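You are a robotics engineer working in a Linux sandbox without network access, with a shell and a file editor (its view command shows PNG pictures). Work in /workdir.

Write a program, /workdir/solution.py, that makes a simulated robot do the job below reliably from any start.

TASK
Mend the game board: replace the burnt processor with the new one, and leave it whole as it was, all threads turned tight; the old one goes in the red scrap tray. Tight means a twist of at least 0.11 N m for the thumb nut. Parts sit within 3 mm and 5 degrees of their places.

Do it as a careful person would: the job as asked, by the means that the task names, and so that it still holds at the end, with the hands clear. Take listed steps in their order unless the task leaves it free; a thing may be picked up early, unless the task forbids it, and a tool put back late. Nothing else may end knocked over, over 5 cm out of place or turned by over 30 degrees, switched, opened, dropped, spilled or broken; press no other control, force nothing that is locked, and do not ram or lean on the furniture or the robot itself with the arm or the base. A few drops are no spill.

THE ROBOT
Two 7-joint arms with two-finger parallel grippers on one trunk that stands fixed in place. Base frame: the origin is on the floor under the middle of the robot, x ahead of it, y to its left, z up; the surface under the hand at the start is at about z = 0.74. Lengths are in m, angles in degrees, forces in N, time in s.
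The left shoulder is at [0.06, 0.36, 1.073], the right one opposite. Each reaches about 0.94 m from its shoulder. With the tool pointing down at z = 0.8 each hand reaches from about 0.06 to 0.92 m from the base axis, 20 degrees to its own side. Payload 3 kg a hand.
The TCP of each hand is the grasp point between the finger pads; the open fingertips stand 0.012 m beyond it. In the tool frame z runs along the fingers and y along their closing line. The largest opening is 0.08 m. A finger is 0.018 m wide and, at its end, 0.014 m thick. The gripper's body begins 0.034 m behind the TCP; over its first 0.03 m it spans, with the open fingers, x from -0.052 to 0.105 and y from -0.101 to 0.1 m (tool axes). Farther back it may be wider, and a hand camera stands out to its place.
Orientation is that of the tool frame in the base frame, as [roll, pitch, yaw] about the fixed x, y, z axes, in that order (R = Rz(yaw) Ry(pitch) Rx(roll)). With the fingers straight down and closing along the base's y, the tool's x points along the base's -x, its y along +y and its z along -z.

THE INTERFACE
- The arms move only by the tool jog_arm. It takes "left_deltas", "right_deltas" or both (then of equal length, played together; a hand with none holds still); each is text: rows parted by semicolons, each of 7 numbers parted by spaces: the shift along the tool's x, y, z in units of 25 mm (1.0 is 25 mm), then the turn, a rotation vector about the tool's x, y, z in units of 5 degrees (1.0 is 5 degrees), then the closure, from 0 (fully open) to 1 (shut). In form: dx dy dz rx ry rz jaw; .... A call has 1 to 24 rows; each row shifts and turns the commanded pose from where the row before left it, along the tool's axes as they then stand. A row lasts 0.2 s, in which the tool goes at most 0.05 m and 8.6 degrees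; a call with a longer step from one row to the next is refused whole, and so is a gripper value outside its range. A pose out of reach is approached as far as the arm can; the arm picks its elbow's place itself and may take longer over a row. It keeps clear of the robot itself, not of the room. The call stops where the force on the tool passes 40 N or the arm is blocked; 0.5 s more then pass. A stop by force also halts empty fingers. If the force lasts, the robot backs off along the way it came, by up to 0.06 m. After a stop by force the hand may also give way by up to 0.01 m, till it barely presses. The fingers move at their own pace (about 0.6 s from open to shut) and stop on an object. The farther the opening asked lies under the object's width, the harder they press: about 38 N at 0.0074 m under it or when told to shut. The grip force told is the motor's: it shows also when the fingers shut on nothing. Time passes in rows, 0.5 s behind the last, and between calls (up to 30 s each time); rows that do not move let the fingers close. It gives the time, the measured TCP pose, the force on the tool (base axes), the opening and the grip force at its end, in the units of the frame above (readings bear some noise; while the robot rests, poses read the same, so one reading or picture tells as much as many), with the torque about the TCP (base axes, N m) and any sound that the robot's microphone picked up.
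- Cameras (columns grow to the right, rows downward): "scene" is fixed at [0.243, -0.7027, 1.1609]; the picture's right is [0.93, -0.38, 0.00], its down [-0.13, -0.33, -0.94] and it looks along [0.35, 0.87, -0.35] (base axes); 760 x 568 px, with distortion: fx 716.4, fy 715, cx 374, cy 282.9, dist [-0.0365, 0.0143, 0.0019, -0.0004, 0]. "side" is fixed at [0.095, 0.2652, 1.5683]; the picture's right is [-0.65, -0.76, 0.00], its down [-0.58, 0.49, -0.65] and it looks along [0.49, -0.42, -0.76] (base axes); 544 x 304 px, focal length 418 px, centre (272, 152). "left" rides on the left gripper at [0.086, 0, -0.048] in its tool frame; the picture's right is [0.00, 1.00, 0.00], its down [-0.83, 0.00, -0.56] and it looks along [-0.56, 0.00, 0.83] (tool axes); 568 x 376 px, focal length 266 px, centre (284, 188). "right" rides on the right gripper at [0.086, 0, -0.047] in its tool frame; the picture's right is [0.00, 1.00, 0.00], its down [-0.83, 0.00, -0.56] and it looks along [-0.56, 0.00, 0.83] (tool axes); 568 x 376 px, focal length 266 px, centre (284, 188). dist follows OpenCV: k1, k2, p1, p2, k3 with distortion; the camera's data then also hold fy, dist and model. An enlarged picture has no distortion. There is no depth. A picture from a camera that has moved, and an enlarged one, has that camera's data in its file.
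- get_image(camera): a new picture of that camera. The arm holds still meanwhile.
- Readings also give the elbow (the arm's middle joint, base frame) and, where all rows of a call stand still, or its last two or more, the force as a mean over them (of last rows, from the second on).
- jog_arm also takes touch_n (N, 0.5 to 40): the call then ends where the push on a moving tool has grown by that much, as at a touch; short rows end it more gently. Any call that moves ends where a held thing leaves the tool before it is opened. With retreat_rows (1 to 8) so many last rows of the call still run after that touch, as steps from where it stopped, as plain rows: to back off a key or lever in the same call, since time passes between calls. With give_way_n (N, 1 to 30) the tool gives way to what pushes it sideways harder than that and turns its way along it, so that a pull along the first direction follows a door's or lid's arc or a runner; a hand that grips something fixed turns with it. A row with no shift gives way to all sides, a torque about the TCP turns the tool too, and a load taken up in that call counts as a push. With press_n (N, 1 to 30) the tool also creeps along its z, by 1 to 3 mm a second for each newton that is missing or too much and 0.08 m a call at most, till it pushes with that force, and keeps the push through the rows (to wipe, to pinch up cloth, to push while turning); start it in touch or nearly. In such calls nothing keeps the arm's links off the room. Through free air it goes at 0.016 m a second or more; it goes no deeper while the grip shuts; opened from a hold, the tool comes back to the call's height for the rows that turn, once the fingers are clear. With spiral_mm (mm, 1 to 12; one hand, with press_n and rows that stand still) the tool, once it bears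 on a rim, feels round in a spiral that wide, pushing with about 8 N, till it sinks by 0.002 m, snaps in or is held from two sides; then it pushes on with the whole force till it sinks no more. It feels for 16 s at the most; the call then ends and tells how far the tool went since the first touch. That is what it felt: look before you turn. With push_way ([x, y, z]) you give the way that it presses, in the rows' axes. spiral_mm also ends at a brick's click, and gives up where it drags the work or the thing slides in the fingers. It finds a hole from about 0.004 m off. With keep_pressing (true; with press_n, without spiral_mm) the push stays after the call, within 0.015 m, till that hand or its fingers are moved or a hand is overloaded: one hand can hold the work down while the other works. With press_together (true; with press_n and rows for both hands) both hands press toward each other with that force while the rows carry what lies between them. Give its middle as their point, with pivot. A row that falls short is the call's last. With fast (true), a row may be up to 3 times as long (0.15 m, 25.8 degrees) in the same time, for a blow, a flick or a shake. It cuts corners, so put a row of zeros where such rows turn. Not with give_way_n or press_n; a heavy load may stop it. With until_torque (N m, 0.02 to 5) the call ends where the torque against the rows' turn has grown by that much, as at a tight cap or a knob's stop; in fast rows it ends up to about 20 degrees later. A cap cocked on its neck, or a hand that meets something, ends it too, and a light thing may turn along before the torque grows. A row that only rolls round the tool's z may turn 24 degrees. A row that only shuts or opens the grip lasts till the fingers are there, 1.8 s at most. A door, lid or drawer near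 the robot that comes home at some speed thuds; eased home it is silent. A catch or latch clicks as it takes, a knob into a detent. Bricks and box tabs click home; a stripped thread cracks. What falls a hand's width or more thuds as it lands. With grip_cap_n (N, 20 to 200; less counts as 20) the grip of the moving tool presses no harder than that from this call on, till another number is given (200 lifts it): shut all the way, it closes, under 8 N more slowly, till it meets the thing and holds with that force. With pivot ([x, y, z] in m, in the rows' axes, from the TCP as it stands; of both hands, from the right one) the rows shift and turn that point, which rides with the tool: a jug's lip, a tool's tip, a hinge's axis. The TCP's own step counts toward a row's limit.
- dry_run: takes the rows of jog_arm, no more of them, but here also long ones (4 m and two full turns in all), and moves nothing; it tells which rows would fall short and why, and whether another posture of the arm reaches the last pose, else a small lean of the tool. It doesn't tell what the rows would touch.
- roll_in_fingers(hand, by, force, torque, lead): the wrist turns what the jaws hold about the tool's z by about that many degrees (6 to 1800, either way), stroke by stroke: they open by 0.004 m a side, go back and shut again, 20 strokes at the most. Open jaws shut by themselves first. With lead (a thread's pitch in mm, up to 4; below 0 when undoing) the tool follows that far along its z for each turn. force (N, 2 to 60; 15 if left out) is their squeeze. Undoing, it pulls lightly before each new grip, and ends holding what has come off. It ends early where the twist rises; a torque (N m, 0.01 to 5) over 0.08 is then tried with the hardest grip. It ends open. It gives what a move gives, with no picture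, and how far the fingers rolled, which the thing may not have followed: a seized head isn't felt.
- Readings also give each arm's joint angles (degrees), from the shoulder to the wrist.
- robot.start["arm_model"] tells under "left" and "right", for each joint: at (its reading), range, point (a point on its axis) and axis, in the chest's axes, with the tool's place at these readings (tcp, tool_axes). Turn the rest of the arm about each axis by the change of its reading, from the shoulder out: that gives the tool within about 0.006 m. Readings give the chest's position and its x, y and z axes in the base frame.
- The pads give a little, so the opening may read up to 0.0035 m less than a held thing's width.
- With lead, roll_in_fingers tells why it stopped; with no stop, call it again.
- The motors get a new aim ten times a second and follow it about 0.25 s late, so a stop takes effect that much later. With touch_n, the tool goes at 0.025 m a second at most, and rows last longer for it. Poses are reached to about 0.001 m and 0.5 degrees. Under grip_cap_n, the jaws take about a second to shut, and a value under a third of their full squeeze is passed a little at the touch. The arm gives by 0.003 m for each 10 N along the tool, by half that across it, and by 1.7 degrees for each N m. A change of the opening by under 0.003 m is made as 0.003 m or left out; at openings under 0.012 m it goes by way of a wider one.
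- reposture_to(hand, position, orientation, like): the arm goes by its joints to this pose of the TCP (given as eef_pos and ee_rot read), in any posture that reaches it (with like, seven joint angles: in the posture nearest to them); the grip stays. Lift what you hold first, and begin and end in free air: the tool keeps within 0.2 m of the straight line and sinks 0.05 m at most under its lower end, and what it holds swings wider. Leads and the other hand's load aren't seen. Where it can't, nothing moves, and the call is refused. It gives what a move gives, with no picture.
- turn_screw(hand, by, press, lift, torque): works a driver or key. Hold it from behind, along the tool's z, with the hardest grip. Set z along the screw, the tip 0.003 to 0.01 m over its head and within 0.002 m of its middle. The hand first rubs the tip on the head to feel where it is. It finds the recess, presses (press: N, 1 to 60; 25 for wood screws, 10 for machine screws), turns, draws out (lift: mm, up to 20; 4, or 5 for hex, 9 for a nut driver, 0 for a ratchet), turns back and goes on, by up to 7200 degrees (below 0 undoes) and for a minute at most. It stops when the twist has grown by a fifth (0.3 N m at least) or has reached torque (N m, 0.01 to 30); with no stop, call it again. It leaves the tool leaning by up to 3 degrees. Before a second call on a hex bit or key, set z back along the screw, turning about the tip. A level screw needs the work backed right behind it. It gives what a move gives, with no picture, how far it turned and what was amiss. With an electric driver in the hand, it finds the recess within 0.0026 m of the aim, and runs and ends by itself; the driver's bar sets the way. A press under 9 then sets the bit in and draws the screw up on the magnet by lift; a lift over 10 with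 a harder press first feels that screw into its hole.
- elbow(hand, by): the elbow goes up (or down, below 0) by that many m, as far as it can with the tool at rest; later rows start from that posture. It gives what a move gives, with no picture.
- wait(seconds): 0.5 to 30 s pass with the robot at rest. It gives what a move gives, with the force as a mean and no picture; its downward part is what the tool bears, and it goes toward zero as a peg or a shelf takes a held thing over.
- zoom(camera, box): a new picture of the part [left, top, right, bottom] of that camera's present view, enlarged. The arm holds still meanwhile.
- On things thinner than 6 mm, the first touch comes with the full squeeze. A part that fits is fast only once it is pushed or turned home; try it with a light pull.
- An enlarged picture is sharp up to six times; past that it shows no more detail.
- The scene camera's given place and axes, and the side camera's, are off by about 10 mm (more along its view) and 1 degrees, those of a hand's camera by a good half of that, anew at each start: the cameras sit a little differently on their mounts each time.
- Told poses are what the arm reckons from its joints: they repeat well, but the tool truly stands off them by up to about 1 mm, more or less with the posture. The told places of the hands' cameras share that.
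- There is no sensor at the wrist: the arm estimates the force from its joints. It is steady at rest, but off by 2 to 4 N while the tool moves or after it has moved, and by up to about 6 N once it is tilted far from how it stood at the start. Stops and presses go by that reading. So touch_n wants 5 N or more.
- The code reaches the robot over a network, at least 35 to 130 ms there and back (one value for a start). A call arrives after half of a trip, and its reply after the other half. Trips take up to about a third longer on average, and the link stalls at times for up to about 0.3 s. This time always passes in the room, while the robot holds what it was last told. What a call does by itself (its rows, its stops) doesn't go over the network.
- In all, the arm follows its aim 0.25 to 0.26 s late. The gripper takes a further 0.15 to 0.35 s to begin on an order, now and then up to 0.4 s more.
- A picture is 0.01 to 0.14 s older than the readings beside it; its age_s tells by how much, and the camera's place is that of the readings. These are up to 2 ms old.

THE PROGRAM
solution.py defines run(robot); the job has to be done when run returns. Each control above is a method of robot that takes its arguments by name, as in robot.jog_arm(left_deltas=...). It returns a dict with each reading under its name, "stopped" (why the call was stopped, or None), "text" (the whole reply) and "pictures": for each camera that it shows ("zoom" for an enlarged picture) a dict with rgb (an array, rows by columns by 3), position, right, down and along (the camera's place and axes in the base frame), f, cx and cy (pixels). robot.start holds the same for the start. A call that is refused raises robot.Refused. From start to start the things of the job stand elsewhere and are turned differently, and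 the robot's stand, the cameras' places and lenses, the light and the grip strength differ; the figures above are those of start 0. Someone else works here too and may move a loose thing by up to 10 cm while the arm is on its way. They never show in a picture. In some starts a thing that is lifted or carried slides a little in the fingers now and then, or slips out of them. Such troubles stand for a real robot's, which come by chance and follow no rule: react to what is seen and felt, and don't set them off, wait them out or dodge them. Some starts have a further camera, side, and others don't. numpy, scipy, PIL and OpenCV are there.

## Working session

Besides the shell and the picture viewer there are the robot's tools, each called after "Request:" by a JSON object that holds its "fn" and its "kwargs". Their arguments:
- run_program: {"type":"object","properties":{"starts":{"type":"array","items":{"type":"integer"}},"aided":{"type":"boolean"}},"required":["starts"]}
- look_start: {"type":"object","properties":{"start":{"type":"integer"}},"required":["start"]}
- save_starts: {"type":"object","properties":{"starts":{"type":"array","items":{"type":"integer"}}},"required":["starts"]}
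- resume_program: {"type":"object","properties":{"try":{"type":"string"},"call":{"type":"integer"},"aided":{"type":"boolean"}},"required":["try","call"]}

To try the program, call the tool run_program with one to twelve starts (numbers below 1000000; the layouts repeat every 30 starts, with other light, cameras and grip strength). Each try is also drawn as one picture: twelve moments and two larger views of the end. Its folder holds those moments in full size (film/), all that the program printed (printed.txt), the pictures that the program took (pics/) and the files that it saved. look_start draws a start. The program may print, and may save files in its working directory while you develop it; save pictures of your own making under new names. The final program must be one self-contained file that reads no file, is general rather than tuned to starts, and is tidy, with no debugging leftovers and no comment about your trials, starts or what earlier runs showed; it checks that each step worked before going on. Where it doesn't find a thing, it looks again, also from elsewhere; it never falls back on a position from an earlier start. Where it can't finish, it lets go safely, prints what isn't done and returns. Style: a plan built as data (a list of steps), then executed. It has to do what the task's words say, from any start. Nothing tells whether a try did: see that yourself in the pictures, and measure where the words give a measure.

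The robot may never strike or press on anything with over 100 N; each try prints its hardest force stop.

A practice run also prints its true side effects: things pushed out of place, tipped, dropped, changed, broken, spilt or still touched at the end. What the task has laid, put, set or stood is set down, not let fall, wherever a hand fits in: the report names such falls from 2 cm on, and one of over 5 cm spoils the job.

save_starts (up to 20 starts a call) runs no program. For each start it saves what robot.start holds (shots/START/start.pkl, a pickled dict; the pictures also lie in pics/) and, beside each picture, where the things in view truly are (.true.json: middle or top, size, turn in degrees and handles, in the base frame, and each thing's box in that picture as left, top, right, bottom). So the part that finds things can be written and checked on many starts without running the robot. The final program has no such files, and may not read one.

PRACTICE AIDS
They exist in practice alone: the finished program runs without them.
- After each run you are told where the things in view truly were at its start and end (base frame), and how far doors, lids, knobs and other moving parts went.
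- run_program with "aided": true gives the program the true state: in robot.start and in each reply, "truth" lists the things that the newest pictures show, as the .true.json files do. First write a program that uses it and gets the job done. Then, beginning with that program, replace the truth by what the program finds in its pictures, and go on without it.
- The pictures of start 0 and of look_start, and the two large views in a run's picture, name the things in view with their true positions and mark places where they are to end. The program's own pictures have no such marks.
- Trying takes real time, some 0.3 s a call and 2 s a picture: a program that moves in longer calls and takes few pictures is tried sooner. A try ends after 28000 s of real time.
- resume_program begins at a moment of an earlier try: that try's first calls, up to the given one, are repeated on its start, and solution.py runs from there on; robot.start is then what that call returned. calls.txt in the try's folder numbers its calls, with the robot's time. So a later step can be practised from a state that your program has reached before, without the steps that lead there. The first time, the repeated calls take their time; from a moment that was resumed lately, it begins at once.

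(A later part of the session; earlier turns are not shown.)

```bash
cd /workdir; ls; cat build.sh; wc -l src/*.py
```

```text
__pycache__
build.sh
dev
pics
runs
shots
solution.py
src
start0
summ.py
#!/bin/sh
# build.sh [dev]
cd /workdir
if [ "$1" = dev ]; then cat src/*.py dev/spy.py $2 > solution.py; else cat src/*.py > solution.py; fi
python3 -m py_compile solution.py && wc -l solution.py
   92 src/00_head.py
  188 src/10_shapes.py
  303 src/20_vision.py
   52 src/25_boxes.py
  223 src/30_arm.py
  117 src/35_parts.py
  311 src/40_bench.py
  341 src/45_job.py
   57 src/50_plan.py
 1684 total
```

```bash
cd /workdir; cat src/00_head.py src/10_shapes.py
```

```text
"""Replace the burnt processor of the game board and put the cooler back on.

The hand cameras find every part by fitting a model of its edges.  PLAN, near
the end of the file, lists the steps of the job; run() carries them out.
"""
import copy
import heapq
import itertools
import math
from dataclasses import dataclass, field

import cv2
import numpy as np
from scipy import fft
from scipy.spatial.transform import Rotation

MM = 0.001
TABLE_Z = 0.74
UP = np.array([0.0, 0.0, 1.0])


class Trouble(Exception):
    """A step did not work out."""


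# --------------------------------------------------------------------------
# Poses: 4 x 4 matrices, in metres
# --------------------------------------------------------------------------

def pose_at(x=0.0, y=0.0, z=0.0, yaw=0.0):
    c, s = math.cos(math.radians(yaw)), math.sin(math.radians(yaw))
    return np.array([[c, -s, 0, x], [s, c, 0, y], [0, 0, 1, z], [0, 0, 0, 1.0]])


def pose_of(shift, turn):
    """The pose made of a shift and a rotation vector."""
    pose = np.eye(4)
    pose[:3, :3] = Rotation.from_rotvec(turn).as_matrix()
    pose[:3, 3] = shift
    return pose


def twist_of(pose):
    """Shift and rotation vector of a pose, as six numbers."""
    return np.r_[pose[:3, 3], Rotation.from_matrix(pose[:3, :3]).as_rotvec()]


def between(first, second):
    """The second pose in the frame of the first."""
    return np.linalg.inv(first) @ second


def apply(pose, points):
    return np.asarray(points, float) @ pose[:3, :3].T + pose[:3, 3]


def unit(vectors):
    return vectors / (np.linalg.norm(vectors, axis=-1, keepdims=True) + 1e-12)


def pitched(degrees):
    return pose_of(0, (0, math.radians(degrees), 0))


def raised(pose, height):
    return pose_at(z=height) @ pose


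def at_height(pose, z):
    return raised(pose, z - pose[2, 3])


def yaw_of(pose):
    return math.degrees(math.atan2(pose[1, 0] - pose[0, 1], pose[0, 0] + pose[1, 1]))


def tilt_of(pose):
    return math.degrees(math.acos(min(1.0, max(-1.0, pose[2, 2]))))


def upright(pose):
    return pose_at(*pose[:3, 3], yaw_of(pose))


def wrapped(angle, period=360.0):
    return (angle + period / 2) % period - period / 2


def apart(first, second):
    """Level distance between two poses."""
    return math.hypot(*(first[:2, 3] - second[:2, 3]))



# --------------------------------------------------------------------------
# Models of the parts, in millimetres, with z = 0 at the foot.  An edge point
# is its place, the normals of the two faces that meet there, its tone and
# when it shows.
# --------------------------------------------------------------------------

# Tones: what the inside of an edge has more of than the outside.
LIGHT = np.array([0.58, 0.58, 0.58])
DARK = -LIGHT
GOLD = np.array([0.62, 0.15, -0.77])
BLUE = np.array([-0.41, -0.41, 0.82])
PALE_BLUE = np.array([0.10, 0.45, 0.89])
RED = np.array([0.72, -0.56, -0.41])
GREEN = np.array([-0.55, 0.80, -0.25])
GREY = -GREEN
ANY = np.zeros(3)

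# An edge shows when the camera sees its first face alone, its second alone or both; or the first head on or aslant.
FIRST, SECOND, BOTH, HEAD_ON, ASLANT = 1, 2, 4, 8, 16


def square(dx, dy, x=0.0, y=0.0):
    return [(x + i * dx / 2, y + j * dy / 2) for i, j in ((-1, -1), (1, -1), (1, 1), (-1, 1))]


def cut_square(half, cut):
    return [(cut - half, -half), (half, -half), (half, half), (-half, half), (-half, cut - half)]


def ring(radius, gap, x=0.0, y=0.0):
    count = 4 * max(3, round(math.pi * radius / gap / 2))
    radius /= math.cos(math.pi / count)
    return [(x + radius * math.cos(a), y + radius * math.sin(a)) for a in np.arange(count) * 2 * math.pi / count]


def outward(start, end):
    run = np.subtract(end, start)
    return np.array([run[1], -run[0], 0]) / np.linalg.norm(run)


def spread(start, end, gap):
    count = max(1, round(math.dist(start, end) / gap))
    return [np.add(start, np.subtract(end, start) * (i + 0.5) / count) for i in range(count)]


def line(start, end, z, tone, gap, when=FIRST | BOTH):
    """An edge of a face that looks up, with the inside on its left."""
    return [(*point, z, 0, 0, 1, *outward(start, end), *tone, when) for point in spread(start, end, gap)]


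def outline(corners, z, tone, gap=3, when=FIRST | BOTH):
    return [point for start, end in zip(corners, corners[1:] + corners[:1])
            for point in line(start, end, z, tone, gap, when)]


def underside(edges):
    return [(*point[:5], -1, *point[6:]) for point in edges]


def sides(corners, foot, top, tone, gap=3):
    """The silhouette that the upright faces of a prism make."""
    edges = outline(corners, top, tone, gap, SECOND) + underside(outline(corners, foot, tone, gap, SECOND))
    for i, corner in enumerate(corners):
        faces = (*outward(corners[i - 1], corner), *outward(corner, corners[(i + 1) % len(corners)]))
        edges += [(*corner, *z, *faces, *tone, FIRST | SECOND) for z in spread([foot], [top], gap)]
    return edges


def block(corners, foot, top, tone, gap):
    """The silhouette of a block of one colour."""
    faces = outline(corners, top, tone, gap, FIRST) + underside(outline(corners, foot, tone, gap, FIRST))
    return faces + sides(corners, foot, top, tone, gap)


class Shape:
    """Edge points of a thing.  Its face, at that height, is searched for on a grid of cells.

    It looks the same when turned by the period, and its underside has no pattern within blank of the middle.
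    """

    def __init__(self, edges, face, cell, period, blank=0, fine=()):
        self.fine = np.arange(len(edges) + len(fine)) >= len(edges)
        edges = np.array([*edges, *fine], float)
        self.points, self.first, self.second = edges[:, :3] * MM, edges[:, 3:6], edges[:, 6:9]
        self.tones, self.when = edges[:, 9:12], edges[:, 12].astype(int)
        self.tangents = np.cross(self.first, self.second)
        self.radius = np.hypot(*self.points[:, :2].T).max()
        self.height = self.points[:, 2].max()
        self.face, self.cell, self.period, self.blank = face * MM, cell * MM, period, blank * MM
        self.usual = self.seen_from((-0.1, -0.03, 0.2), np.eye(4))[2].sum()

    def seen_from(self, eye, pose):
        """The edge points that show, a short step along each with the inside on its left, and their worth."""
        sight = unit(apply(np.linalg.inv(pose), eye) - self.points)
        first, second = ((normals * sight).sum(1) for normals in (self.first, self.second))
        faces = np.array([0, FIRST, SECOND, BOTH])[(first > 0) + 2 * (second > 0)]
        shown = np.flatnonzero(self.when & (faces + np.select([first > 0.58, first > 0], [HEAD_ON, ASLANT])))
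        steps = np.where(first[:, None] > 0, MM, -MM) * self.tangents @ pose[:3, :3].T
        worth = np.clip(np.where(first > 0, first, second) / 0.6, 0.1, 1) * ~self.fine
        return shown, steps[shown], worth[shown]

    def middle(self, pose):
        return apply(pose, (0, 0, self.height / 2))


STUDS = ((-20, 20), (20, -20))
FRAME = [(x + 3.5 * math.cos(a), y + 3.5 * math.sin(a))
         for i, (x, y) in enumerate(square(43, 43)) for a in np.radians(180 + 90 * i + np.array([0, 45, 90]))]


def stud_holes(z):
    return [point for x, y in STUDS for point in outline(ring(2.75, 1, x, y), z, DARK)]


def board_edges():
    edges = outline(square(135.8, 212.3, 0, -20), 14, GREEN, 4) + outline(square(9.7, 96.1, -63.2, -19.4), 14, GOLD, 2.2)
    chips = [(15.2, 34.4, x, -82.2) for x in (-24, -2, 20, 42)]
    chips += [(23.6, 14.3, -22, 64), (29.6, 14.3, 20, 64), (10.4, 25.6, -46, 0), (10.4, 21.6, 48, -2)]
    for chip in chips:
        edges += outline(square(*chip), 15.2, GREY)
    for x, y in square(124, 200, 0, -20):
        edges += outline(ring(2.65, 1.5, x, y), 15.5, LIGHT)
    return edges + block(square(9, 30, -48, -86), 14, 23, LIGHT, 3)


def connector_edges():
    return [point for y in -66.22 + 4.46 * np.arange(22)
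            for point in line((-67, y - 1.2), (-59, y - 1.2), 14, GOLD, 4)
            + line((-59, y + 1.2), (-67, y + 1.2), 14, GOLD, 4)]


def guard_edges():
    def face(z, rings_z):
        rings = [(22.5, z, DARK)] + [(radius, rings_z, LIGHT) for radius in (17.65, 11.7, 5.7)]
        rings += [(radius, rings_z, DARK) for radius in (15.8, 9.85, 3.85)]
        edges = [point for radius, height, tone in rings for point in outline(ring(radius, 2), height, tone, 3, HEAD_ON)]
        edges += outline(FRAME, z, LIGHT, 2, HEAD_ON) + stud_holes(z)
        edges += outline(FRAME, z, ANY, 1, ASLANT) + outline(ring(22.5, 2), z, ANY, 3, ASLANT)
        return [point for point in edges if min(map(abs, point[:2])) > 1.6]

    return face(6, 6) + underside(face(0, 4.5)) + sides(FRAME, 0, 6, ANY, 1.5)


def fan_edges():
    top = outline(FRAME, 15, ANY, 2) + outline(ring(23.4, 2), 15, DARK) + outline(ring(9.55, 0.5), 14.5, 0.2 * LIGHT)
    below = outline(FRAME, 0, ANY, 2) + outline(ring(23.4, 2), 0, ANY) + outline(ring(8.6, 1.5), 0, ANY)
    return top + stud_holes(15) + underside(below + stud_holes(0)) + sides(FRAME, 0, 15, DARK, 2)


def sink_edges():
    plate = square(50, 50)
    edges = underside(outline(plate, 0, ANY, 4, SECOND | BOTH) + outline(plate, 0, BLUE, 1.2, FIRST) + stud_holes(0))
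    for i in range(11):
        x, low, high = 4.85 * (i - 5), -16 if i > 8 else -25, 16 if i < 2 else 25
        edges += line((x + 0.75, low), (x + 0.75, high), 20, PALE_BLUE if i < 10 else ANY, 5)
        edges += line((x - 0.75, high), (x - 0.75, low), 20, PALE_BLUE if i > 0 else ANY, 5)
        edges += 4 * line((x - 0.5, low), (x + 0.5, low), 20, ANY, 1)
        edges += 4 * line((x + 0.5, high), (x - 0.5, high), 20, ANY, 1)
    fins = [(-25, -25), (15.3, -25), (25, -16), (25, 25), (-15.3, 25), (-25, 16)]
    return edges + [point for point in sides(fins, 0, 20, ANY) if point[2] > 0]


def processor_edges():
    lid, base = cut_square(13.5, 5.7), cut_square(15, 6.2)
    return (outline(lid, 8, ANY, 1.5) + outline([(-12, -7.4), (-7.4, -12), (-4.2, -4.2)], 8, GOLD, 0.6)
            + underside(outline(base, 0, DARK, 4, SECOND) + outline(base, 0, ANY, 1.5)) + outline(lid, 8, ANY, 4, SECOND))


def nut_edges():
    collar = outline(ring(2.3, 0.4), 0, DARK) + outline(ring(4.2, 1), 0, ANY)
    return outline(ring(2.3, 0.4), 11, DARK) + block(ring(8.6, 1.2), 3, 10.6, GOLD, 1.2) + underside(collar)


def tray_edges():
    walls = [point for point in block(square(96, 100), 0, 16, RED, 4)
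             if point[0] < 47.9 or abs(point[1]) > 36 or point[2] < 16]
    return walls + line((48, -35), (48, 35), 30, RED, 4, FIRST)


BOARD = Shape(board_edges(), 15, 2.5, 360, fine=connector_edges())
GUARD = Shape(guard_edges(), 6, 1, 180)
FAN = Shape(fan_edges(), 15, 1, 180)
SINK = Shape(sink_edges(), 20, 1, 180, blank=14)
PROCESSOR = Shape(processor_edges(), 8, 0.8, 360, blank=10)
NUT = Shape(nut_edges(), 11, 0.7, 0)
TRAY = Shape(tray_edges(), 8, 3, 360)
```

```bash
cd /workdir; cat src/20_vision.py
```

```text
# --------------------------------------------------------------------------
# Vision
# --------------------------------------------------------------------------

def slack(xy, z, tilt, yaw):
    """How far a fit may move a part (mm and degrees, one sigma)."""
    return np.r_[np.array([xy, xy, z]) * MM, np.radians([tilt, tilt, yaw])]


LEVEL = slack(20, 0.01, 0.01, 20)
LOOSE = slack(20, 20, 20, 20)
MOUNT_SLACK = slack(6, 6, 0.7, 0.7)


def camera_axes(picture):
    return Rotation.from_matrix(np.column_stack([picture[k] for k in ("right", "down", "along")]))


class View:
    """A hand camera's picture, anchored on the tool's reading and corrected for the camera's mount."""

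    def __init__(self, picture, tcp, offset, mount):
        self.rgb = np.asarray(picture["rgb"], np.float32)
        self.blurred = {}
        self.f = float(picture["f"])
        self.centre = np.array([picture["cx"], picture["cy"]]) - 0.5
        axes = camera_axes(picture)
        self.told = pose_of(tcp + axes.apply(offset), axes.as_rotvec())
        self.mount = mount

    @property
    def pose(self):
        return self.told @ self.mount

    def reds(self):
        """The same view with all that is reddish in plain red, and the rest in black."""
        view = copy.copy(self)
        smooth = cv2.GaussianBlur(self.rgb, (0, 0), 1)
        view.rgb = (smooth[..., :1] > 1.08 * smooth[..., 1:2] + 4) * np.float32([255, 0, 0])
        view.blurred = {}
        return view

    def project(self, points):
        """Pixels and depths of points in the base frame."""
        local = apply(np.linalg.inv(self.pose), points)
        depth = np.maximum(local[..., 2], 1e-3)
        return self.centre + self.f * local[..., :2] / depth[..., None], depth

    def shows(self, pixels, margin=1):
        rows, columns = self.rgb.shape[:2]
        return ((pixels >= margin) & (pixels <= (columns - 1 - margin, rows - 1 - margin))).all(-1)

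    def colours(self, pixels, blur=1):
        if blur not in self.blurred:
            self.blurred[blur] = cv2.GaussianBlur(self.rgb, (0, 0), 0.8 * blur)
        pixels = np.clip(pixels, -9, 9999).astype(np.float32)
        return cv2.remap(self.blurred[blur], pixels[..., 0], pixels[..., 1], cv2.INTER_LINEAR,
                         borderMode=cv2.BORDER_REPLICATE)

    def from_above(self, centre, half, z, cell):
        """The level plane at z as a map (rows along x, columns along y), and what is seen of it."""
        count = 2 * math.ceil(half / cell) + 1
        steps = ((np.arange(2 * count) + 0.5) / 2 - count / 2) * cell
        x, y = np.meshgrid(centre[0] + steps, centre[1] + steps, indexing="ij")
        pixels, _ = self.project(np.dstack([x, y, np.full_like(x, z)]))
        colours = cv2.resize(self.colours(pixels), (count, count), interpolation=cv2.INTER_AREA)
        return colours, self.shows(pixels)[::2, ::2]

    def match(self, shape, pose, span):
        """Look across each edge of the shape, span metres each way, for that edge in the picture."""
        camera = self.pose
        shown, steps, _ = shape.seen_from(camera[:3, 3], pose)
        points, tones = apply(pose, shape.points[shown]), shape.tones[shown]
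        pixels, depth = self.project(points)
        normal = unit((self.project(points + steps)[0] - pixels)[:, ::-1] * (-1, 1))
        pitch = self.f / depth
        reach = np.clip(span * pitch, 1.5, 30)
        stride = 0.5 if reach.max() < 8 else 1.0
        count = math.ceil(reach.max() / stride) + 2
        offsets = np.arange(-count, count + 1) * stride
        blur = max(1, round(np.median(reach) / 3.5))
        strip = self.colours(pixels[:, None] + offsets[:, None] * normal[:, None], blur)
        fall = (strip[:, :-2] - strip[:, 2:]) * blur / (2 * stride)
        strength = np.where(tones.any(1)[:, None], (fall * tones[:, None]).sum(2), np.linalg.norm(fall, axis=2))
        before, here, after = strength[:, :-2], strength[:, 1:-1], strength[:, 2:]
        ratio = offsets[2:-2] / reach[:, None]
        peaks = (here >= before) & (here > after) & (here > 2.5) & (np.abs(ratio) <= 1)
        merit = peaks * np.sqrt(np.maximum(here, 0)) * (1.01 - 0.7 * ratio ** 2)
        best = np.arange(len(points)), merit.argmax(1)
        bend = np.minimum(before[best] - 2 * here[best] + after[best], -1e-6)
        miss = offsets[2:-2][best[1]] + stride * 0.5 * (before[best] - after[best]) / bend
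        seen = self.shows(pixels, 2)
        found = seen & (merit[best] > 0) & ~(shape.fine[shown] & (span > 1.6 * MM))
        slope = np.c_[normal, -((pixels - self.centre) * normal).sum(1) / self.f] * pitch[:, None]
        local = apply(np.linalg.inv(camera), points)
        push = slope @ camera[:3, :3].T @ pose[:3, :3]
        motion = np.c_[push, np.cross(shape.points[shown], push), -slope, -np.cross(local, slope)]
        return Match(seen, found, np.where(found, miss, 0.0), reach, pitch, motion)


@dataclass
class Match:
    """Per edge point: how the picture's edge lies against the model's."""
    seen: np.ndarray
    found: np.ndarray
    miss: np.ndarray      # pixels
    reach: np.ndarray     # pixels
    pitch: np.ndarray     # pixels per metre
    motion: np.ndarray    # pixels per motion of the part (6) and of the camera (6)


def fit(shape, pose, views, free=LEVEL, spans=(3, 2, 1.2, 0.7, 0.5), calibrate=False):
    """Move the shape onto its edges.  Returns its pose and the share of edges that agree.

    With calibrate, the mount of the views' camera is fitted too.
    """
    start = pose
    stiffness = 1 / np.r_[free, MOUNT_SLACK if calibrate else np.full(6, 1e-7)] ** 2
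    for span in spans:
        matches = [view.match(shape, pose, span * MM) for view in views]
        motion = np.vstack([m.motion[m.found] for m in matches])
        miss = np.concatenate([m.miss[m.found] for m in matches])
        limit = np.concatenate([m.reach[m.found] for m in matches])
        drift = np.r_[twist_of(between(start, pose)), twist_of(views[0].mount) * calibrate]
        step = np.zeros(12)
        for tighten in (1.0, 0.7, 0.5, 0.4):
            weight = 1 / (1 + ((miss - motion @ step) / (tighten * limit)) ** 2) ** 2 / limit ** 2
            step = np.linalg.solve(motion.T @ (weight[:, None] * motion) + np.diag(stiffness),
                                   motion.T @ (weight * miss) - stiffness * drift)
        pose = pose @ pose_of(step[:3], step[3:6])
        if calibrate:
            for view in views:
                view.mount = view.mount @ pose_of(step[6:9], step[9:])
    return pose, agreement(shape, pose, views)


def agreement(shape, pose, views):
    """Share of the shape's edges that the pictures show where the pose puts them."""
    good = seen = 0
    for view in views:
        m = view.match(shape, pose, 1.0 * MM)
        good += (m.found & (np.abs(m.miss) < np.maximum(0.6, 0.3 * MM * m.pitch))).sum()
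        seen += max(m.seen.sum(), 0.4 * len(m.seen))
    return good / seen


def edge_layers(colours, seen, tone):
    """Two maps that hold the direction of the edges of one tone, whatever their contrast."""
    shades = colours @ tone.astype(np.float32) if tone.any() else colours
    x, y = (np.atleast_3d(cv2.Sobel(shades, cv2.CV_32F, i, 1 - i, ksize=3)) / -8 for i in (0, 1))
    size = np.sqrt((x ** 2 + y ** 2).sum(2, keepdims=True) + 6)
    x, y = x * seen / size, y * seen / size
    layers = (x[..., 0], y[..., 0]) if tone.any() else ((x ** 2 - y ** 2).sum(2), 2 * (x * y).sum(2))
    return [cv2.GaussianBlur(layer, (0, 0), 0.7) for layer in layers]


def search(shape, view, centre, radius, turns, cell):
    """Scores and poses of the shape, the likeliest first.

    Each of the turns, a pose of the shape about the centre, is shifted over the level plane up to radius.
    """
    colours, seen = view.from_above(centre, radius + shape.radius + 4 * cell, centre[2], cell)
    colours = cv2.GaussianBlur(colours, (0, 0), 0.7)
    seen = cv2.erode(seen.astype(np.float32), np.ones((3, 3), np.uint8))[..., None]
    tones, kinds = np.unique(shape.tones, axis=0, return_inverse=True)
    layers = np.array([layer for tone in tones for layer in edge_layers(colours, seen, tone)])
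    side = len(colours)
    padded = (fft.next_fast_len(side, real=True),) * 2
    spectra = fft.rfft2(layers, padded)
    shifts = (np.arange(side) - side // 2) * cell
    inside = np.hypot(shifts[:, None], shifts) <= radius
    lens = view.pose[:3, 3] - centre
    peaks = []
    for turn in turns:
        shown, steps, worth = shape.seen_from(lens, turn)
        sights = apply(turn, shape.points[shown]) - lens + [0 * steps, steps]
        here, ahead = lens[:2] - sights[..., :2] * lens[2] / sights[..., 2:]
        (row, column), (x, y) = np.round(here / cell).astype(int).T, unit((ahead - here)[:, ::-1] * (1, -1)).T
        signed, layer = shape.tones[shown].any(1), 2 * kinds.ravel()[shown]
        stencil, weight = np.zeros((len(layers), *padded), np.float32), worth / math.sqrt(worth.sum() * shape.usual)
        np.add.at(stencil, (layer, row, column), np.where(signed, x, x * x - y * y) * weight)
        np.add.at(stencil, (layer + 1, row, column), np.where(signed, y, 2 * x * y) * weight)
        score = inside * fft.irfft2((spectra * fft.rfft2(stencil).conj()).sum(0), padded)[:side, :side]
        tops = np.argwhere((score == cv2.dilate(score, np.ones((7, 7)))) & (score > max(0.1, 0.6 * score.max())))
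        peaks += [(score[i, j], pose_at(*centre + np.array([shifts[i], shifts[j], 0])) @ turn) for i, j in tops]
    return sorted(peaks, key=lambda peak: -peak[0])


def distinct(shape, peaks, count, degrees=180):
    """The first few of the scored poses that differ in place, or by that much in their turn."""
    def alike(first, second):
        turn = between(first, second)
        return (math.dist(shape.middle(first), shape.middle(second)) < 0.3 * shape.radius + 4 * MM
                and max(tilt_of(turn), abs(wrapped(yaw_of(turn), shape.period or 1))) <= degrees)

    kept = []
    for score, pose in peaks[:3000]:
        if len(kept) < count and not any(alike(pose, other) for _, other in kept):
            kept.append((score, pose))
    return kept


def spins(shape, cell):
    count = max(1, round(math.radians(shape.period) * shape.radius / (2.5 * cell)))
    return np.arange(count) * shape.period / count


def search_level(shape, view, centre, radius, foot, yaws=None, count=4):
    """The likeliest poses of an upright shape whose foot is at that height."""
    turns = [pose_at(z=-shape.face, yaw=yaw) for yaw in (spins(shape, shape.cell) if yaws is None else yaws)]
    return distinct(shape, search(shape, view, np.r_[centre, foot + shape.face], radius, turns, shape.cell), count)


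def search_any_way(shape, view, centre, radius, cell):
    """Like search, for a shape that lies any way up with its middle about as high as the centre."""
    turns = [pose_of(0, (tilt * math.cos(way), tilt * math.sin(way), 0)) @ pose_at(z=-shape.height / 2, yaw=yaw)
             for tilt in np.linspace(0, math.pi, 9)
             for way in np.linspace(0, 2 * math.pi, max(1, round(16 * math.sin(tilt))), endpoint=False)
             for yaw in spins(shape, cell)]
    return search(shape, view, centre, radius, turns, cell)


def blankness(shape, pose, view):
    """Share of the shape's blank underside, if that faces the camera, in which the picture has no pattern."""
    if not shape.blank or unit(between(pose, view.pose)[:3, 3])[2] > -0.4:
        return 1.0
    x, y = np.meshgrid(*[np.linspace(-shape.blank, shape.blank, 15)] * 2)
    pixels, _ = view.project(apply(pose, np.dstack([x, y, 0 * x])))
    return (np.linalg.norm(view.colours(pixels) - view.colours(pixels, 4), axis=2) < 6).mean()


def likeness(shape, pose, view):
    """How like the shape the view looks there, from 0 to 1, allowing for a small error in the camera's place."""
    pose, share = fit(shape, pose, [view], slack(1.5, 1.5, 1.5, 1.5), (2, 1.2, 0.8, 0.5))
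    return max(0.0, share - 1 / 3) * 1.5 * blankness(shape, pose, view) ** 2


def evidence(shape, pose, view):
    """The likeness, weighted by how much of the shape shows."""
    return likeness(shape, pose, view) * shape.seen_from(view.pose[:3, 3], pose)[2].sum() / shape.usual


def guesses(shape, view, centres, radius, count):
    """Support and poses of a shape that lies any way up near one of the centres, the best first."""
    cell = max(shape.cell, min(shape.radius / 17, radius / 13))
    peaks = [peak for centre in centres for peak in search_any_way(shape, view, centre, radius, cell)]
    peaks.sort(key=lambda peak: -peak[0])
    peaks = [peak for face_up in (True, False)
             for peak in distinct(shape, [peak for peak in peaks if (peak[1][2, 2] > 0.1) == face_up], count // 2, 20)]
    spans = [k * cell / MM for k in (3, 2.5, 2, 1.5, 1)] + [1, 0.7]
    poses = [fit(shape, pose, [view], LOOSE, spans)[0] for _, pose in peaks]
    return sorted(((evidence(shape, pose, view), pose) for pose in poses), key=lambda guess: -guess[0])


def look_alikes(shape, pose):
    """Poses that are easily mistaken for this one: a fin or an edge further on, turned, or upside down."""
    steps = np.diag([4.85 * MM, 4 * MM, 6 * MM, 0.2, 0.2, 0])[:5]
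    changes = [(shape.height, pose_of(step[:3], step[3:])) for step in (*steps, *-steps)]
    changes += [(shape.height / 2, pose_at(yaw=yaw) @ pitched(flip))
                for yaw in range(0, shape.period or 1, 90) for flip in (0, 180)]
    return [pose @ pose_at(z=z) @ change @ pose_at(z=-z) for z, change in changes]


def agreed(shape, poses, views):
    """Support and pose of the shape as all the views together show it, starting from these poses."""
    best = -1.0, None
    for _ in range(6):
        poses = [fit(shape, pose, views, LOOSE, (5, 4, 3, 2, 1.4, 1, 0.7))[0] for pose in poses]
        found = max(((np.mean([evidence(shape, pose, view) for view in views]), pose) for pose in poses),
                    key=lambda guess: guess[0])
        if found[0] < best[0] + 0.01:
            break
        best, poses = found, look_alikes(shape, found[1])
    return best


def find(shape, view, centre, radius, foot, free=LEVEL, yaws=None, count=4):
    """Poses of the upright shape near centre, each with its share of agreeing edges, the best first."""
    spans = [k * shape.cell / MM for k in (2.5, 2, 1.4, 1)] + [1.2, 0.8]
    candidates = search_level(shape, view, centre, radius, foot, yaws, count)
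    fits = [fit(shape, pose, [view], free, spans) for score, pose in candidates
            if score > max(0.24, 0.7 * candidates[0][0])]
    return sorted(fits, key=lambda found: -found[1])


def colour_at(view, pose, points):
    """The median colour at points (mm) of a thing."""
    pixels, _ = view.project(apply(pose, np.array(points) * MM))
    return np.median(view.colours(pixels[None])[0], axis=0) + 1


def bare_mat(view, centre, half, cell, mat=None):
    """A map of where nothing lies on the mat, and the mat's hue."""
    colours, seen = view.from_above(centre, half, TABLE_Z, cell)
    light = np.log(colours + 8)
    hue = np.dstack([light[..., 0] - light[..., 1], light[..., 2] - light[..., 1]])
    relief = cv2.morphologyEx(light.mean(2), cv2.MORPH_GRADIENT, np.ones((3, 3), np.uint8))
    plain = seen & (relief < 0.2)
    if mat is None:
        mat = np.median(hue[plain], axis=0)
    return plain & (np.linalg.norm(hue - mat, axis=2) < 0.14), mat
```

```bash
cd /workdir; cat src/25_boxes.py src/30_arm.py src/35_parts.py
```

```text
# --------------------------------------------------------------------------
# Room for the hand.  A box is the matrix that maps the cube from -1 to 1 onto
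# it.  The hand's frame is kept upright: in the identity the fingers point
# down and close along y, with the camera on the -x side.
# --------------------------------------------------------------------------

def boxes(*rows):
    """Boxes from rows of length, breadth, bottom, top, x and y, in millimetres."""
    return np.array([pose_at(x * MM, y * MM, (low + high) / 2 * MM) @ np.diag([*np.array([dx, dy, high - low]) * MM / 2, 1])
                     for dx, dy, low, high, x, y in rows])


BENCH_BOX = pose_at(z=TABLE_Z) @ boxes((4000, 4000, -500, 0, 0, 0))
LEAFLET_BOX = pitched(27) @ boxes((100, 600, 0, 330, 50, 0))
BOARD_BOXES = boxes((150, 230, 0, 14, 0, -20), (150, 3, 0, 17, 0, 94), (150, 3, 0, 17, 0, -134),
                    (38, 38, 0, 20, 0, 0), (82, 36, 0, 17, 9, -82), (9, 30, 0, 23, -48, -86),
                    (23, 9, 0, 25, -15, -116), (23, 9, 0, 25, 32, -116), (66, 15, 0, 16, 1, 64),
                    *[(4, 4, 0, 73, *stud) for stud in STUDS])
TRAY_BOXES = boxes((96, 100, 0, 4, 0, 0), (3, 100, 0, 16, -47, 0), (3, 100, 0, 16, 47, 0), (96, 3, 0, 16, 0, -49),
                   (96, 3, 0, 16, 0, 49), (6, 76, 0, 30, 49, 0))
PAD_BOX = boxes((22, 22, 0, 12, 0, 0))
BODY_BOXES = boxes((40, 202, 34, 55, 0, 0), (62, 202, 55, 105, 0, 0), (23, 90, 43, 80, 41.5, 0),
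                   (37, 90, 42, 90, -93.5, 0), (50, 60, 55, 100, -55, 0), (90, 90, 105, 300, 0, 0))


def hand_boxes(shut, opening):
    """The hand, with all that its fingers sweep between two widths."""
    sweep = (opening - shut) / 2 / MM
    fingers = [(18, sweep + thick, low, high, 0, side * (shut / MM + sweep + thick) / 2)
               for thick, low, high in ((15, -12, -2), (20, -2, 10), (27, 10, 34)) for side in (-1, 1)]
    return np.concatenate([boxes(*fingers), BODY_BOXES])


def gaps(first, second):
    """About how far each of the first boxes is from each of the second; below 0 they overlap."""
    first, second = np.broadcast_arrays(first[:, None, :3], second[None, :, :3])
    edges = np.concatenate([first[..., :3], second[..., :3]], -1).swapaxes(-1, -2)
    crossed = np.cross(edges[..., [0, 0, 0, 1, 1, 1, 2, 2, 2], :], edges[..., [3, 4, 5] * 3, :])
    axes = unit(np.concatenate([edges, crossed], -2))
    gap = np.abs(axes @ (first - second)[..., 3:])[..., 0] - np.abs(axes @ edges.swapaxes(-1, -2)).sum(-1)
    return np.where(np.linalg.norm(axes, axis=-1) > 0.99, gap, -1).max(-1)


def crowding(moving, standing):
    """A cost that grows as the moving boxes come nearer than 3 mm to the standing ones."""
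    return 0.3 * (np.maximum(0, 3 - gaps(moving, standing).min(0) / MM) ** 2).sum()


def lowest(some_boxes):
    return (some_boxes[:, 2, 3] - np.abs(some_boxes[:, 2, :3]).sum(1)).min()


# --------------------------------------------------------------------------
# One arm and its camera
# --------------------------------------------------------------------------

TO_TOOL = np.array([-1.0, 1.0, -1.0])
REACH = 0.765               # level distance from the shoulder within which the hand works well
WRIST = (-192.0, 88.0)      # usable range of the wrist's roll
STUD_TOP = TABLE_Z + 73 * MM
CLEAR_Z = STUD_TOP + 14 * MM    # fingers and loads pass over everything at this height
GRIP_N = 28
TOUCH_N = 6
ROLL_ROW = 23.9


def as_text(rows):
    return "; ".join(" ".join("%.5f" % value for value in row) for row in rows)


class Arm:
    def __init__(self, robot, side):
        self.robot, self.side = robot, side
        self.sign = 1 if side == "left" else -1
        self.shoulder = np.array([0.06, 0.36 * self.sign])
        self.read(robot.start)
        self.aim = self.pose
        self.jaw = min(1.0, max(0.0, 1 - self.width / 0.08))
        self.load = None
        picture = robot.start["pictures"][side]
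        self.offset = camera_axes(picture).inv().apply(picture["position"] - self.pose[:3, 3])
        self.mount = np.eye(4)
        self.calibrated = False

    def read(self, reply):
        turn = Rotation.from_euler("xyz", reply[self.side + "_ee_rot"], degrees=True)
        self.pose = pose_of(reply[self.side + "_eef_pos"], turn.as_rotvec()) @ np.diag([*TO_TOOL, 1])
        self.width = reply[self.side + "_width"]
        self.squeeze = reply[self.side + "_grasp_force"]
        self.time = reply["time"]
        self.joint7 = reply[self.side + "_joint angles"][6]

    # ---- where the hand can go

    def distance(self, pose):
        return np.linalg.norm(pose[:2, 3] - self.shoulder)

    def bearing(self, pose):
        x, y = pose[:2, 3] - self.shoulder
        return math.degrees(math.atan2(y, x))

    def wrist_for(self, pose):
        """About the wrist's roll that this hand pose takes."""
        middle = sum(WRIST) / 2
        return middle + wrapped(self.sign * (yaw_of(pose) - self.bearing(pose)) - middle)

    def can_face(self, pose):
        return WRIST[0] <= self.wrist_for(pose) <= WRIST[1]

    def with_wrist(self, pose, wrist):
        """The upright hand pose at that place that has the wrist at that roll."""
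        return pose_at(*pose[:3, 3], self.bearing(pose) + self.sign * wrist)

    def within_reach(self, pose):
        """The pose, drawn in toward the shoulder as far as it needs to be."""
        drawn = pose.copy()
        drawn[:2, 3] += (self.shoulder - pose[:2, 3]) * max(0.0, 1 - (REACH + 0.015) / self.distance(pose))
        return drawn

    def swing(self, target):
        """The roll to make first, where the short way round to the target would run the wrist into its stop."""
        present = self.joint7 + wrapped(self.wrist_for(self.aim) - self.joint7)
        swing = self.sign * (self.wrist_for(target) - present) + self.bearing(target) - self.bearing(self.aim)
        return swing if abs(swing) > 70 else 0.0

    def reaches(self, target):
        if not self.can_face(target):
            return False
        if tilt_of(target) < 5:
            return True
        swing, over = self.swing(target), self.over(target)
        corners = [self.aim @ pose_at(yaw=swing), upright(over), over, target]
        rows = self.roll_rows(swing, 90) + [row for leg in zip(corners, corners[1:]) for row in self.path_rows(*leg, [0.5, 1])]
        return "every row is in reach" in self.robot.dry_run(**{self.side + "_deltas": as_text(rows)})["text"]

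    def hang(self, pose):
        """How far the load, or the hand with a little to spare, reaches below the TCP."""
        fingertips = lowest(pose @ hand_boxes(self.width, self.width)) - 1.3 * MM
        return pose[2, 3] - min(fingertips, lowest(pose @ self.load.hold @ self.load.box) if self.load else math.inf)

    def over(self, pose):
        """The pose, raised as far as it takes to pass over everything."""
        return at_height(pose, max(pose[2, 3], CLEAR_Z + max(self.hang(pose), self.hang(upright(pose)))))

    # ---- moving

    def row(self, shift=(0, 0, 0), turn=(0, 0, 0), jaw=None):
        return [*(TO_TOOL * shift / 0.025), *(TO_TOOL * np.degrees(turn) / 5), self.jaw if jaw is None else jaw]

    def roll_rows(self, degrees, most=ROLL_ROW, jaw=None):
        count = math.ceil(abs(degrees) / most - 1e-6)
        return [self.row(turn=(0, 0, math.radians(degrees) / count), jaw=jaw) for _ in range(count)]

    def path_rows(self, start, end, fractions):
        turn = twist_of(between(start, end))[3:]
        rows = []
        for done, reached in zip([0.0, *fractions], fractions):
            axes = start[:3, :3] @ Rotation.from_rotvec(turn * done).as_matrix()
            rows.append(self.row(axes.T @ (end - start)[:3, 3] * (reached - done), turn * (reached - done)))
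        return rows

    def play(self, rows, **options):
        """Run the rows.  Returns why they stopped early, if they did."""
        for first in range(0, len(rows), 24):
            batch = rows[first:first + 24]
            reply = self.robot.jog_arm(**{self.side + "_deltas": as_text(batch)}, **options)
            self.read(reply)
            self.jaw = batch[-1][6]
            for row in batch:
                self.aim = self.aim @ pose_of(TO_TOOL * row[:3] * 0.025, np.radians(TO_TOOL * row[3:6] * 5))
            short = "out of reach" in reply["text"]
            if reply["stopped"] or short or "press_n" in options:
                self.aim = self.pose
            if self.load and ("left the tool" in (reply["stopped"] or "") or not self.holds(self.load)):
                raise Trouble("the %s slipped out of the hand" % self.unload("loose").name)
            if short:
                raise Trouble("a pose is out of the %s arm's reach" % self.side)
            if reply["stopped"]:
                return reply["stopped"]
        return None

    def move(self, target, swing=0.0):
        """Go through free air in a straight line, easing in and out."""
        lag = (self.pose - self.aim)[:3, 3]
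        if np.linalg.norm(lag) > 1.5 * MM:
            self.aim = pose_at(*lag) @ self.aim
        start = self.aim @ pose_at(yaw=swing)
        change = twist_of(between(start, target))
        stride = 0.025 if self.load else 0.045
        count = math.ceil(1e-6 + math.pi / 2 * max(np.linalg.norm(change[:3]) / stride,
                                                   math.degrees(np.linalg.norm(change[3:])) / 8.4))
        fractions = (1 - np.cos(np.arange(1, count + 1) * math.pi / count)) / 2
        if self.play(self.roll_rows(swing) + self.path_rows(start, target, fractions)):
            raise Trouble("the %s arm was stopped on its way" % self.side)

    def rise(self, height=0.0):
        """Get the hand upright and above everything."""
        if tilt_of(self.aim) > 60:
            self.move(self.aim @ pose_at(z=0.05))
            self.move(upright(self.aim @ pose_at(z=0.15)))
        height = max(height, self.over(self.aim)[2, 3])
        if self.aim[2, 3] < height - 2 * MM:
            self.move(at_height(self.aim, height))
        if tilt_of(self.aim) > 5:
            self.move(upright(self.aim))

    def travel(self, target):
        """Go to the target by a way that passes over everything."""
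        over = self.over(target)
        self.rise(over[2, 3])
        level = upright(over) if tilt_of(target) > 5 else over
        self.move(level, self.swing(level))
        if level is not over:
            self.move(over)
        if over[2, 3] > target[2, 3] + 1e-6:
            self.move(target)

    def settle(self, target):
        """Go to the target and take out what the arm is then still off by."""
        self.move(target)
        for allowed in np.linspace(0.3, 0.65, 8) * MM:
            error = (target - self.pose)[:3, 3]
            if math.hypot(*error[:2]) < allowed and abs(error[2]) < 0.7 * MM:
                break
            self.play([self.row(0.5 * self.aim[:3, :3].T @ error)])

    def feel(self, *legs, way=UP, touch=TOUCH_N):
        """Go with or against the way through (height, step) legs.  Tells whether something was met."""
        rows, start = [], way @ self.pose[:3, 3]
        height = start
        for goal, step in legs:
            count = round(abs(goal - height) / step)
            if (goal - height) * (legs[-1][0] - start) > 0 and count:
                rows += [self.row(way @ self.aim[:3, :3] * (goal - height) / count)] * count
                height = goal
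        return bool(rows and self.play(rows, touch_n=touch))

    # ---- gripping

    def open(self, width):
        self.play([self.row(jaw=1 - width / 0.08)])

    def shut(self):
        self.play([self.row(jaw=1.0)], grip_cap_n=GRIP_N)

    def holds(self, part):
        return self.squeeze > 5 and -4 * MM < self.width - part.width < 3.5 * MM

    def take_load(self, part, hold):
        self.load, part.hold, part.place = part, hold, "hand"

    def unload(self, place):
        part, self.load = self.load, None
        part.pose, part.place = self.pose @ part.hold, place
        return part

    # ---- looking

    def look(self):
        self.play([self.row()])
        picture = self.robot.get_image(camera=self.side)["pictures"][self.side]
        return View(picture, self.pose[:3, 3], self.offset, self.mount)

    def zoom(self, view, points):
        """An enlarged picture of these points in the view just taken."""
        rows, columns = view.rgb.shape[:2]
        pixels, _ = view.project(points)
        low, high = pixels.min(0) - 8, pixels.max(0) + 8
        half = np.clip(max((high - low) / (columns, rows)), 1 / 6, 1) * np.array([columns, rows]) / 2
        middle = np.clip((low + high) / 2, half, (columns, rows) - half)
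        box = [int(value) for value in (*(middle - half), *(middle + half))]
        picture = self.robot.zoom(camera=self.side, box=box)["pictures"]["zoom"]
        return View(picture, self.pose[:3, 3], self.offset, self.mount)


# --------------------------------------------------------------------------
# The parts, and the ways to hold them
# --------------------------------------------------------------------------

PITCH = 0.7 * MM
THREAD = 4 * MM             # a seated nut rises this far before it is free
LEAN = (-26.0, 48.0)        # how far the hand can pitch with its fingertips on the mat
FLOORS = {"mat": TABLE_Z, "scrap": TABLE_Z + 4 * MM, "spares": TABLE_Z + 12 * MM}


@dataclass(eq=False)
class Part:
    name: str
    shape: Shape
    seat: np.ndarray            # its place, in the board's frame
    width: float
    grip: float                 # height of the TCP over its foot when held
    opening: float
    place: str = "seat"         # seat, hand, one of FLOORS, or loose: anywhere and any way up
    pose: np.ndarray = None     # where it was last seen or let go
    hold: np.ndarray = None     # its pose in the hand
    nudge: float = 0.0          # correction to the grip in the seat, learnt from misses
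    tried: list = field(default_factory=list)       # grasps that did not lead on

    @property
    def box(self):
        return boxes((self.width / MM, self.width / MM, 0, self.shape.height / MM, 0, 0))

    def sits(self, pose, board):
        """Whether the part is in its seat when it has this pose."""
        error = between(board @ self.seat, pose)
        if self.shape is NUT:
            return math.hypot(*error[:2, 3]) < 2 * MM and abs(error[2, 3]) < THREAD - 0.8 * MM and tilt_of(error) < 8
        return (np.linalg.norm(error[:3, 3]) < 2.2 * MM and tilt_of(error) < 3
                and abs(wrapped(yaw_of(error), self.shape.period)) < 3)

    def held_plainly(self, hold):
        """Whether the part is held the way that it goes into its seat."""
        return (tilt_of(hold) < 3 and np.linalg.norm(hold[:3, 3] + self.grip * UP) < 2.5 * MM
                and (self.shape is NUT or abs(wrapped(yaw_of(hold), 180)) < 10))

    def way_down(self, hold):
        """The hand's pitch for setting the part down, and the tilt that the part then has.

        A square part that is nearly upside down is laid flat that way, to be turned over by the two hands.
        """
        pitch = math.degrees(math.atan2(hold[0, 2], hold[2, 2]))
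        wanted = 180 if self.shape is not NUT and abs(pitch) > 135 else 0
        lean = float(np.clip(wrapped(wanted - pitch), *LEAN))
        return lean, abs(wrapped(pitch + lean))

    def effort(self, hold):
        """A cost for what it takes to get the part from this hold to standing upright on the mat."""
        lean, tilt = self.way_down(hold)
        if tilt > 179:
            return 6 + abs(lean) / 20
        falls_back = tilt > (110 if self.shape is NUT else 92)
        return abs(lean) / 60 + min(tilt / 12, 2.5 + tilt / 60) + 5 * falls_back

    def grasps(self):
        """Every way to straddle the part: a cost for how poor the grip is, the hand's pose and the opening."""
        half_z = self.shape.height / 2
        half_x = 1.5 * MM if self.shape is NUT else self.width / 2
        middle, deepest = self.pose @ pose_at(z=half_z), self.grip - half_z
        if self.shape is NUT:
            yaws = math.degrees(math.atan2(middle[2, 1], middle[2, 0])) + np.arange(0, 360, 15)
        else:
            yaws = np.arange(0, 360, 90)
        for yaw, pitch in itertools.product(yaws, range(0, 360, 6)):
            if tilt_of(middle @ pose_at(yaw=yaw) @ pitched(pitch)) > LEAN[1] + 1:
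                continue
            sine, cosine = math.sin(math.radians(pitch)), math.cos(math.radians(pitch))
            top = 1 / max(abs(sine) / half_x, abs(cosine) / half_z) + 12 * MM
            rises = {deepest, max(deepest, top - 7 * MM), max(deepest, top - 4.2 * MM)}
            for rise, side, opening in itertools.product(rises, (0, -1, 1), (self.opening, self.width + 7 * MM)):
                along = side * max(0.0, half_x - 9 * MM) * math.copysign(1, cosine)
                hand = middle @ pose_at(yaw=yaw) @ pose_at(x=along) @ pitched(pitch) @ pose_at(side * 5.5 * MM, 0, rise)
                yield (rise - deepest) / (8 * MM) + 0.4 * abs(side) + 0.6 * (opening < self.opening), hand, opening


def make_parts():
    def part(name, shape, seat, width, grip, opening, place="seat"):
        return Part(name, shape, pose_at(*np.array(seat) * MM), width * MM, grip * MM, opening * MM, place)

    parts = [
        part("first nut", NUT, (*STUDS[0], 66), 17, 14, 28),
        part("second nut", NUT, (*STUDS[1], 66), 17, 14, 28),
        part("fan guard", GUARD, (0, 0, 60), 50, 13.6, 64),
        part("fan", FAN, (0, 0, 45), 50, 16, 64),
        part("heat sink", SINK, (0, 0, 25), 50, 19, 64),
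        part("burnt processor", PROCESSOR, (0, 0, 17), 27.5, 15.4, 40),
        part("new processor", PROCESSOR, (0, 0, 17), 27.5, 15.4, 40, "spares"),
    ]
    return {part.name: part for part in parts}


def turned_like(shape, pose, model):
    """Of the poses in which the shape looks the same, the one turned most like the model."""
    gap = yaw_of(between(pose, model))
    return pose @ pose_at(yaw=gap - wrapped(gap, shape.period) if shape.period else gap)


def right_colour(part, view, pose):
    """Tells the burnt processor from the new one, where its lid shows."""
    if part.shape is not PROCESSOR or tilt_of(pose) > 45:
        return True
    red, _, blue = colour_at(view, pose, [(x, y, 8) for x, y in ((-11, 6), (-11, 11), (11, 11), (11, -11))])
    return (red > 1.35 * blue) == (part.name == "burnt processor")


def tray_kind(view, pose):
    red, green, blue = colour_at(view, pose, [(x, y, 4) for x in (-27, 27) for y in (-27, 0, 27)])
    if green < 0.56 * red and 0.7 * green < blue < 0.57 * red:
        return "scrap"
    return "spares" if green < 0.88 * red and blue > green else None
```

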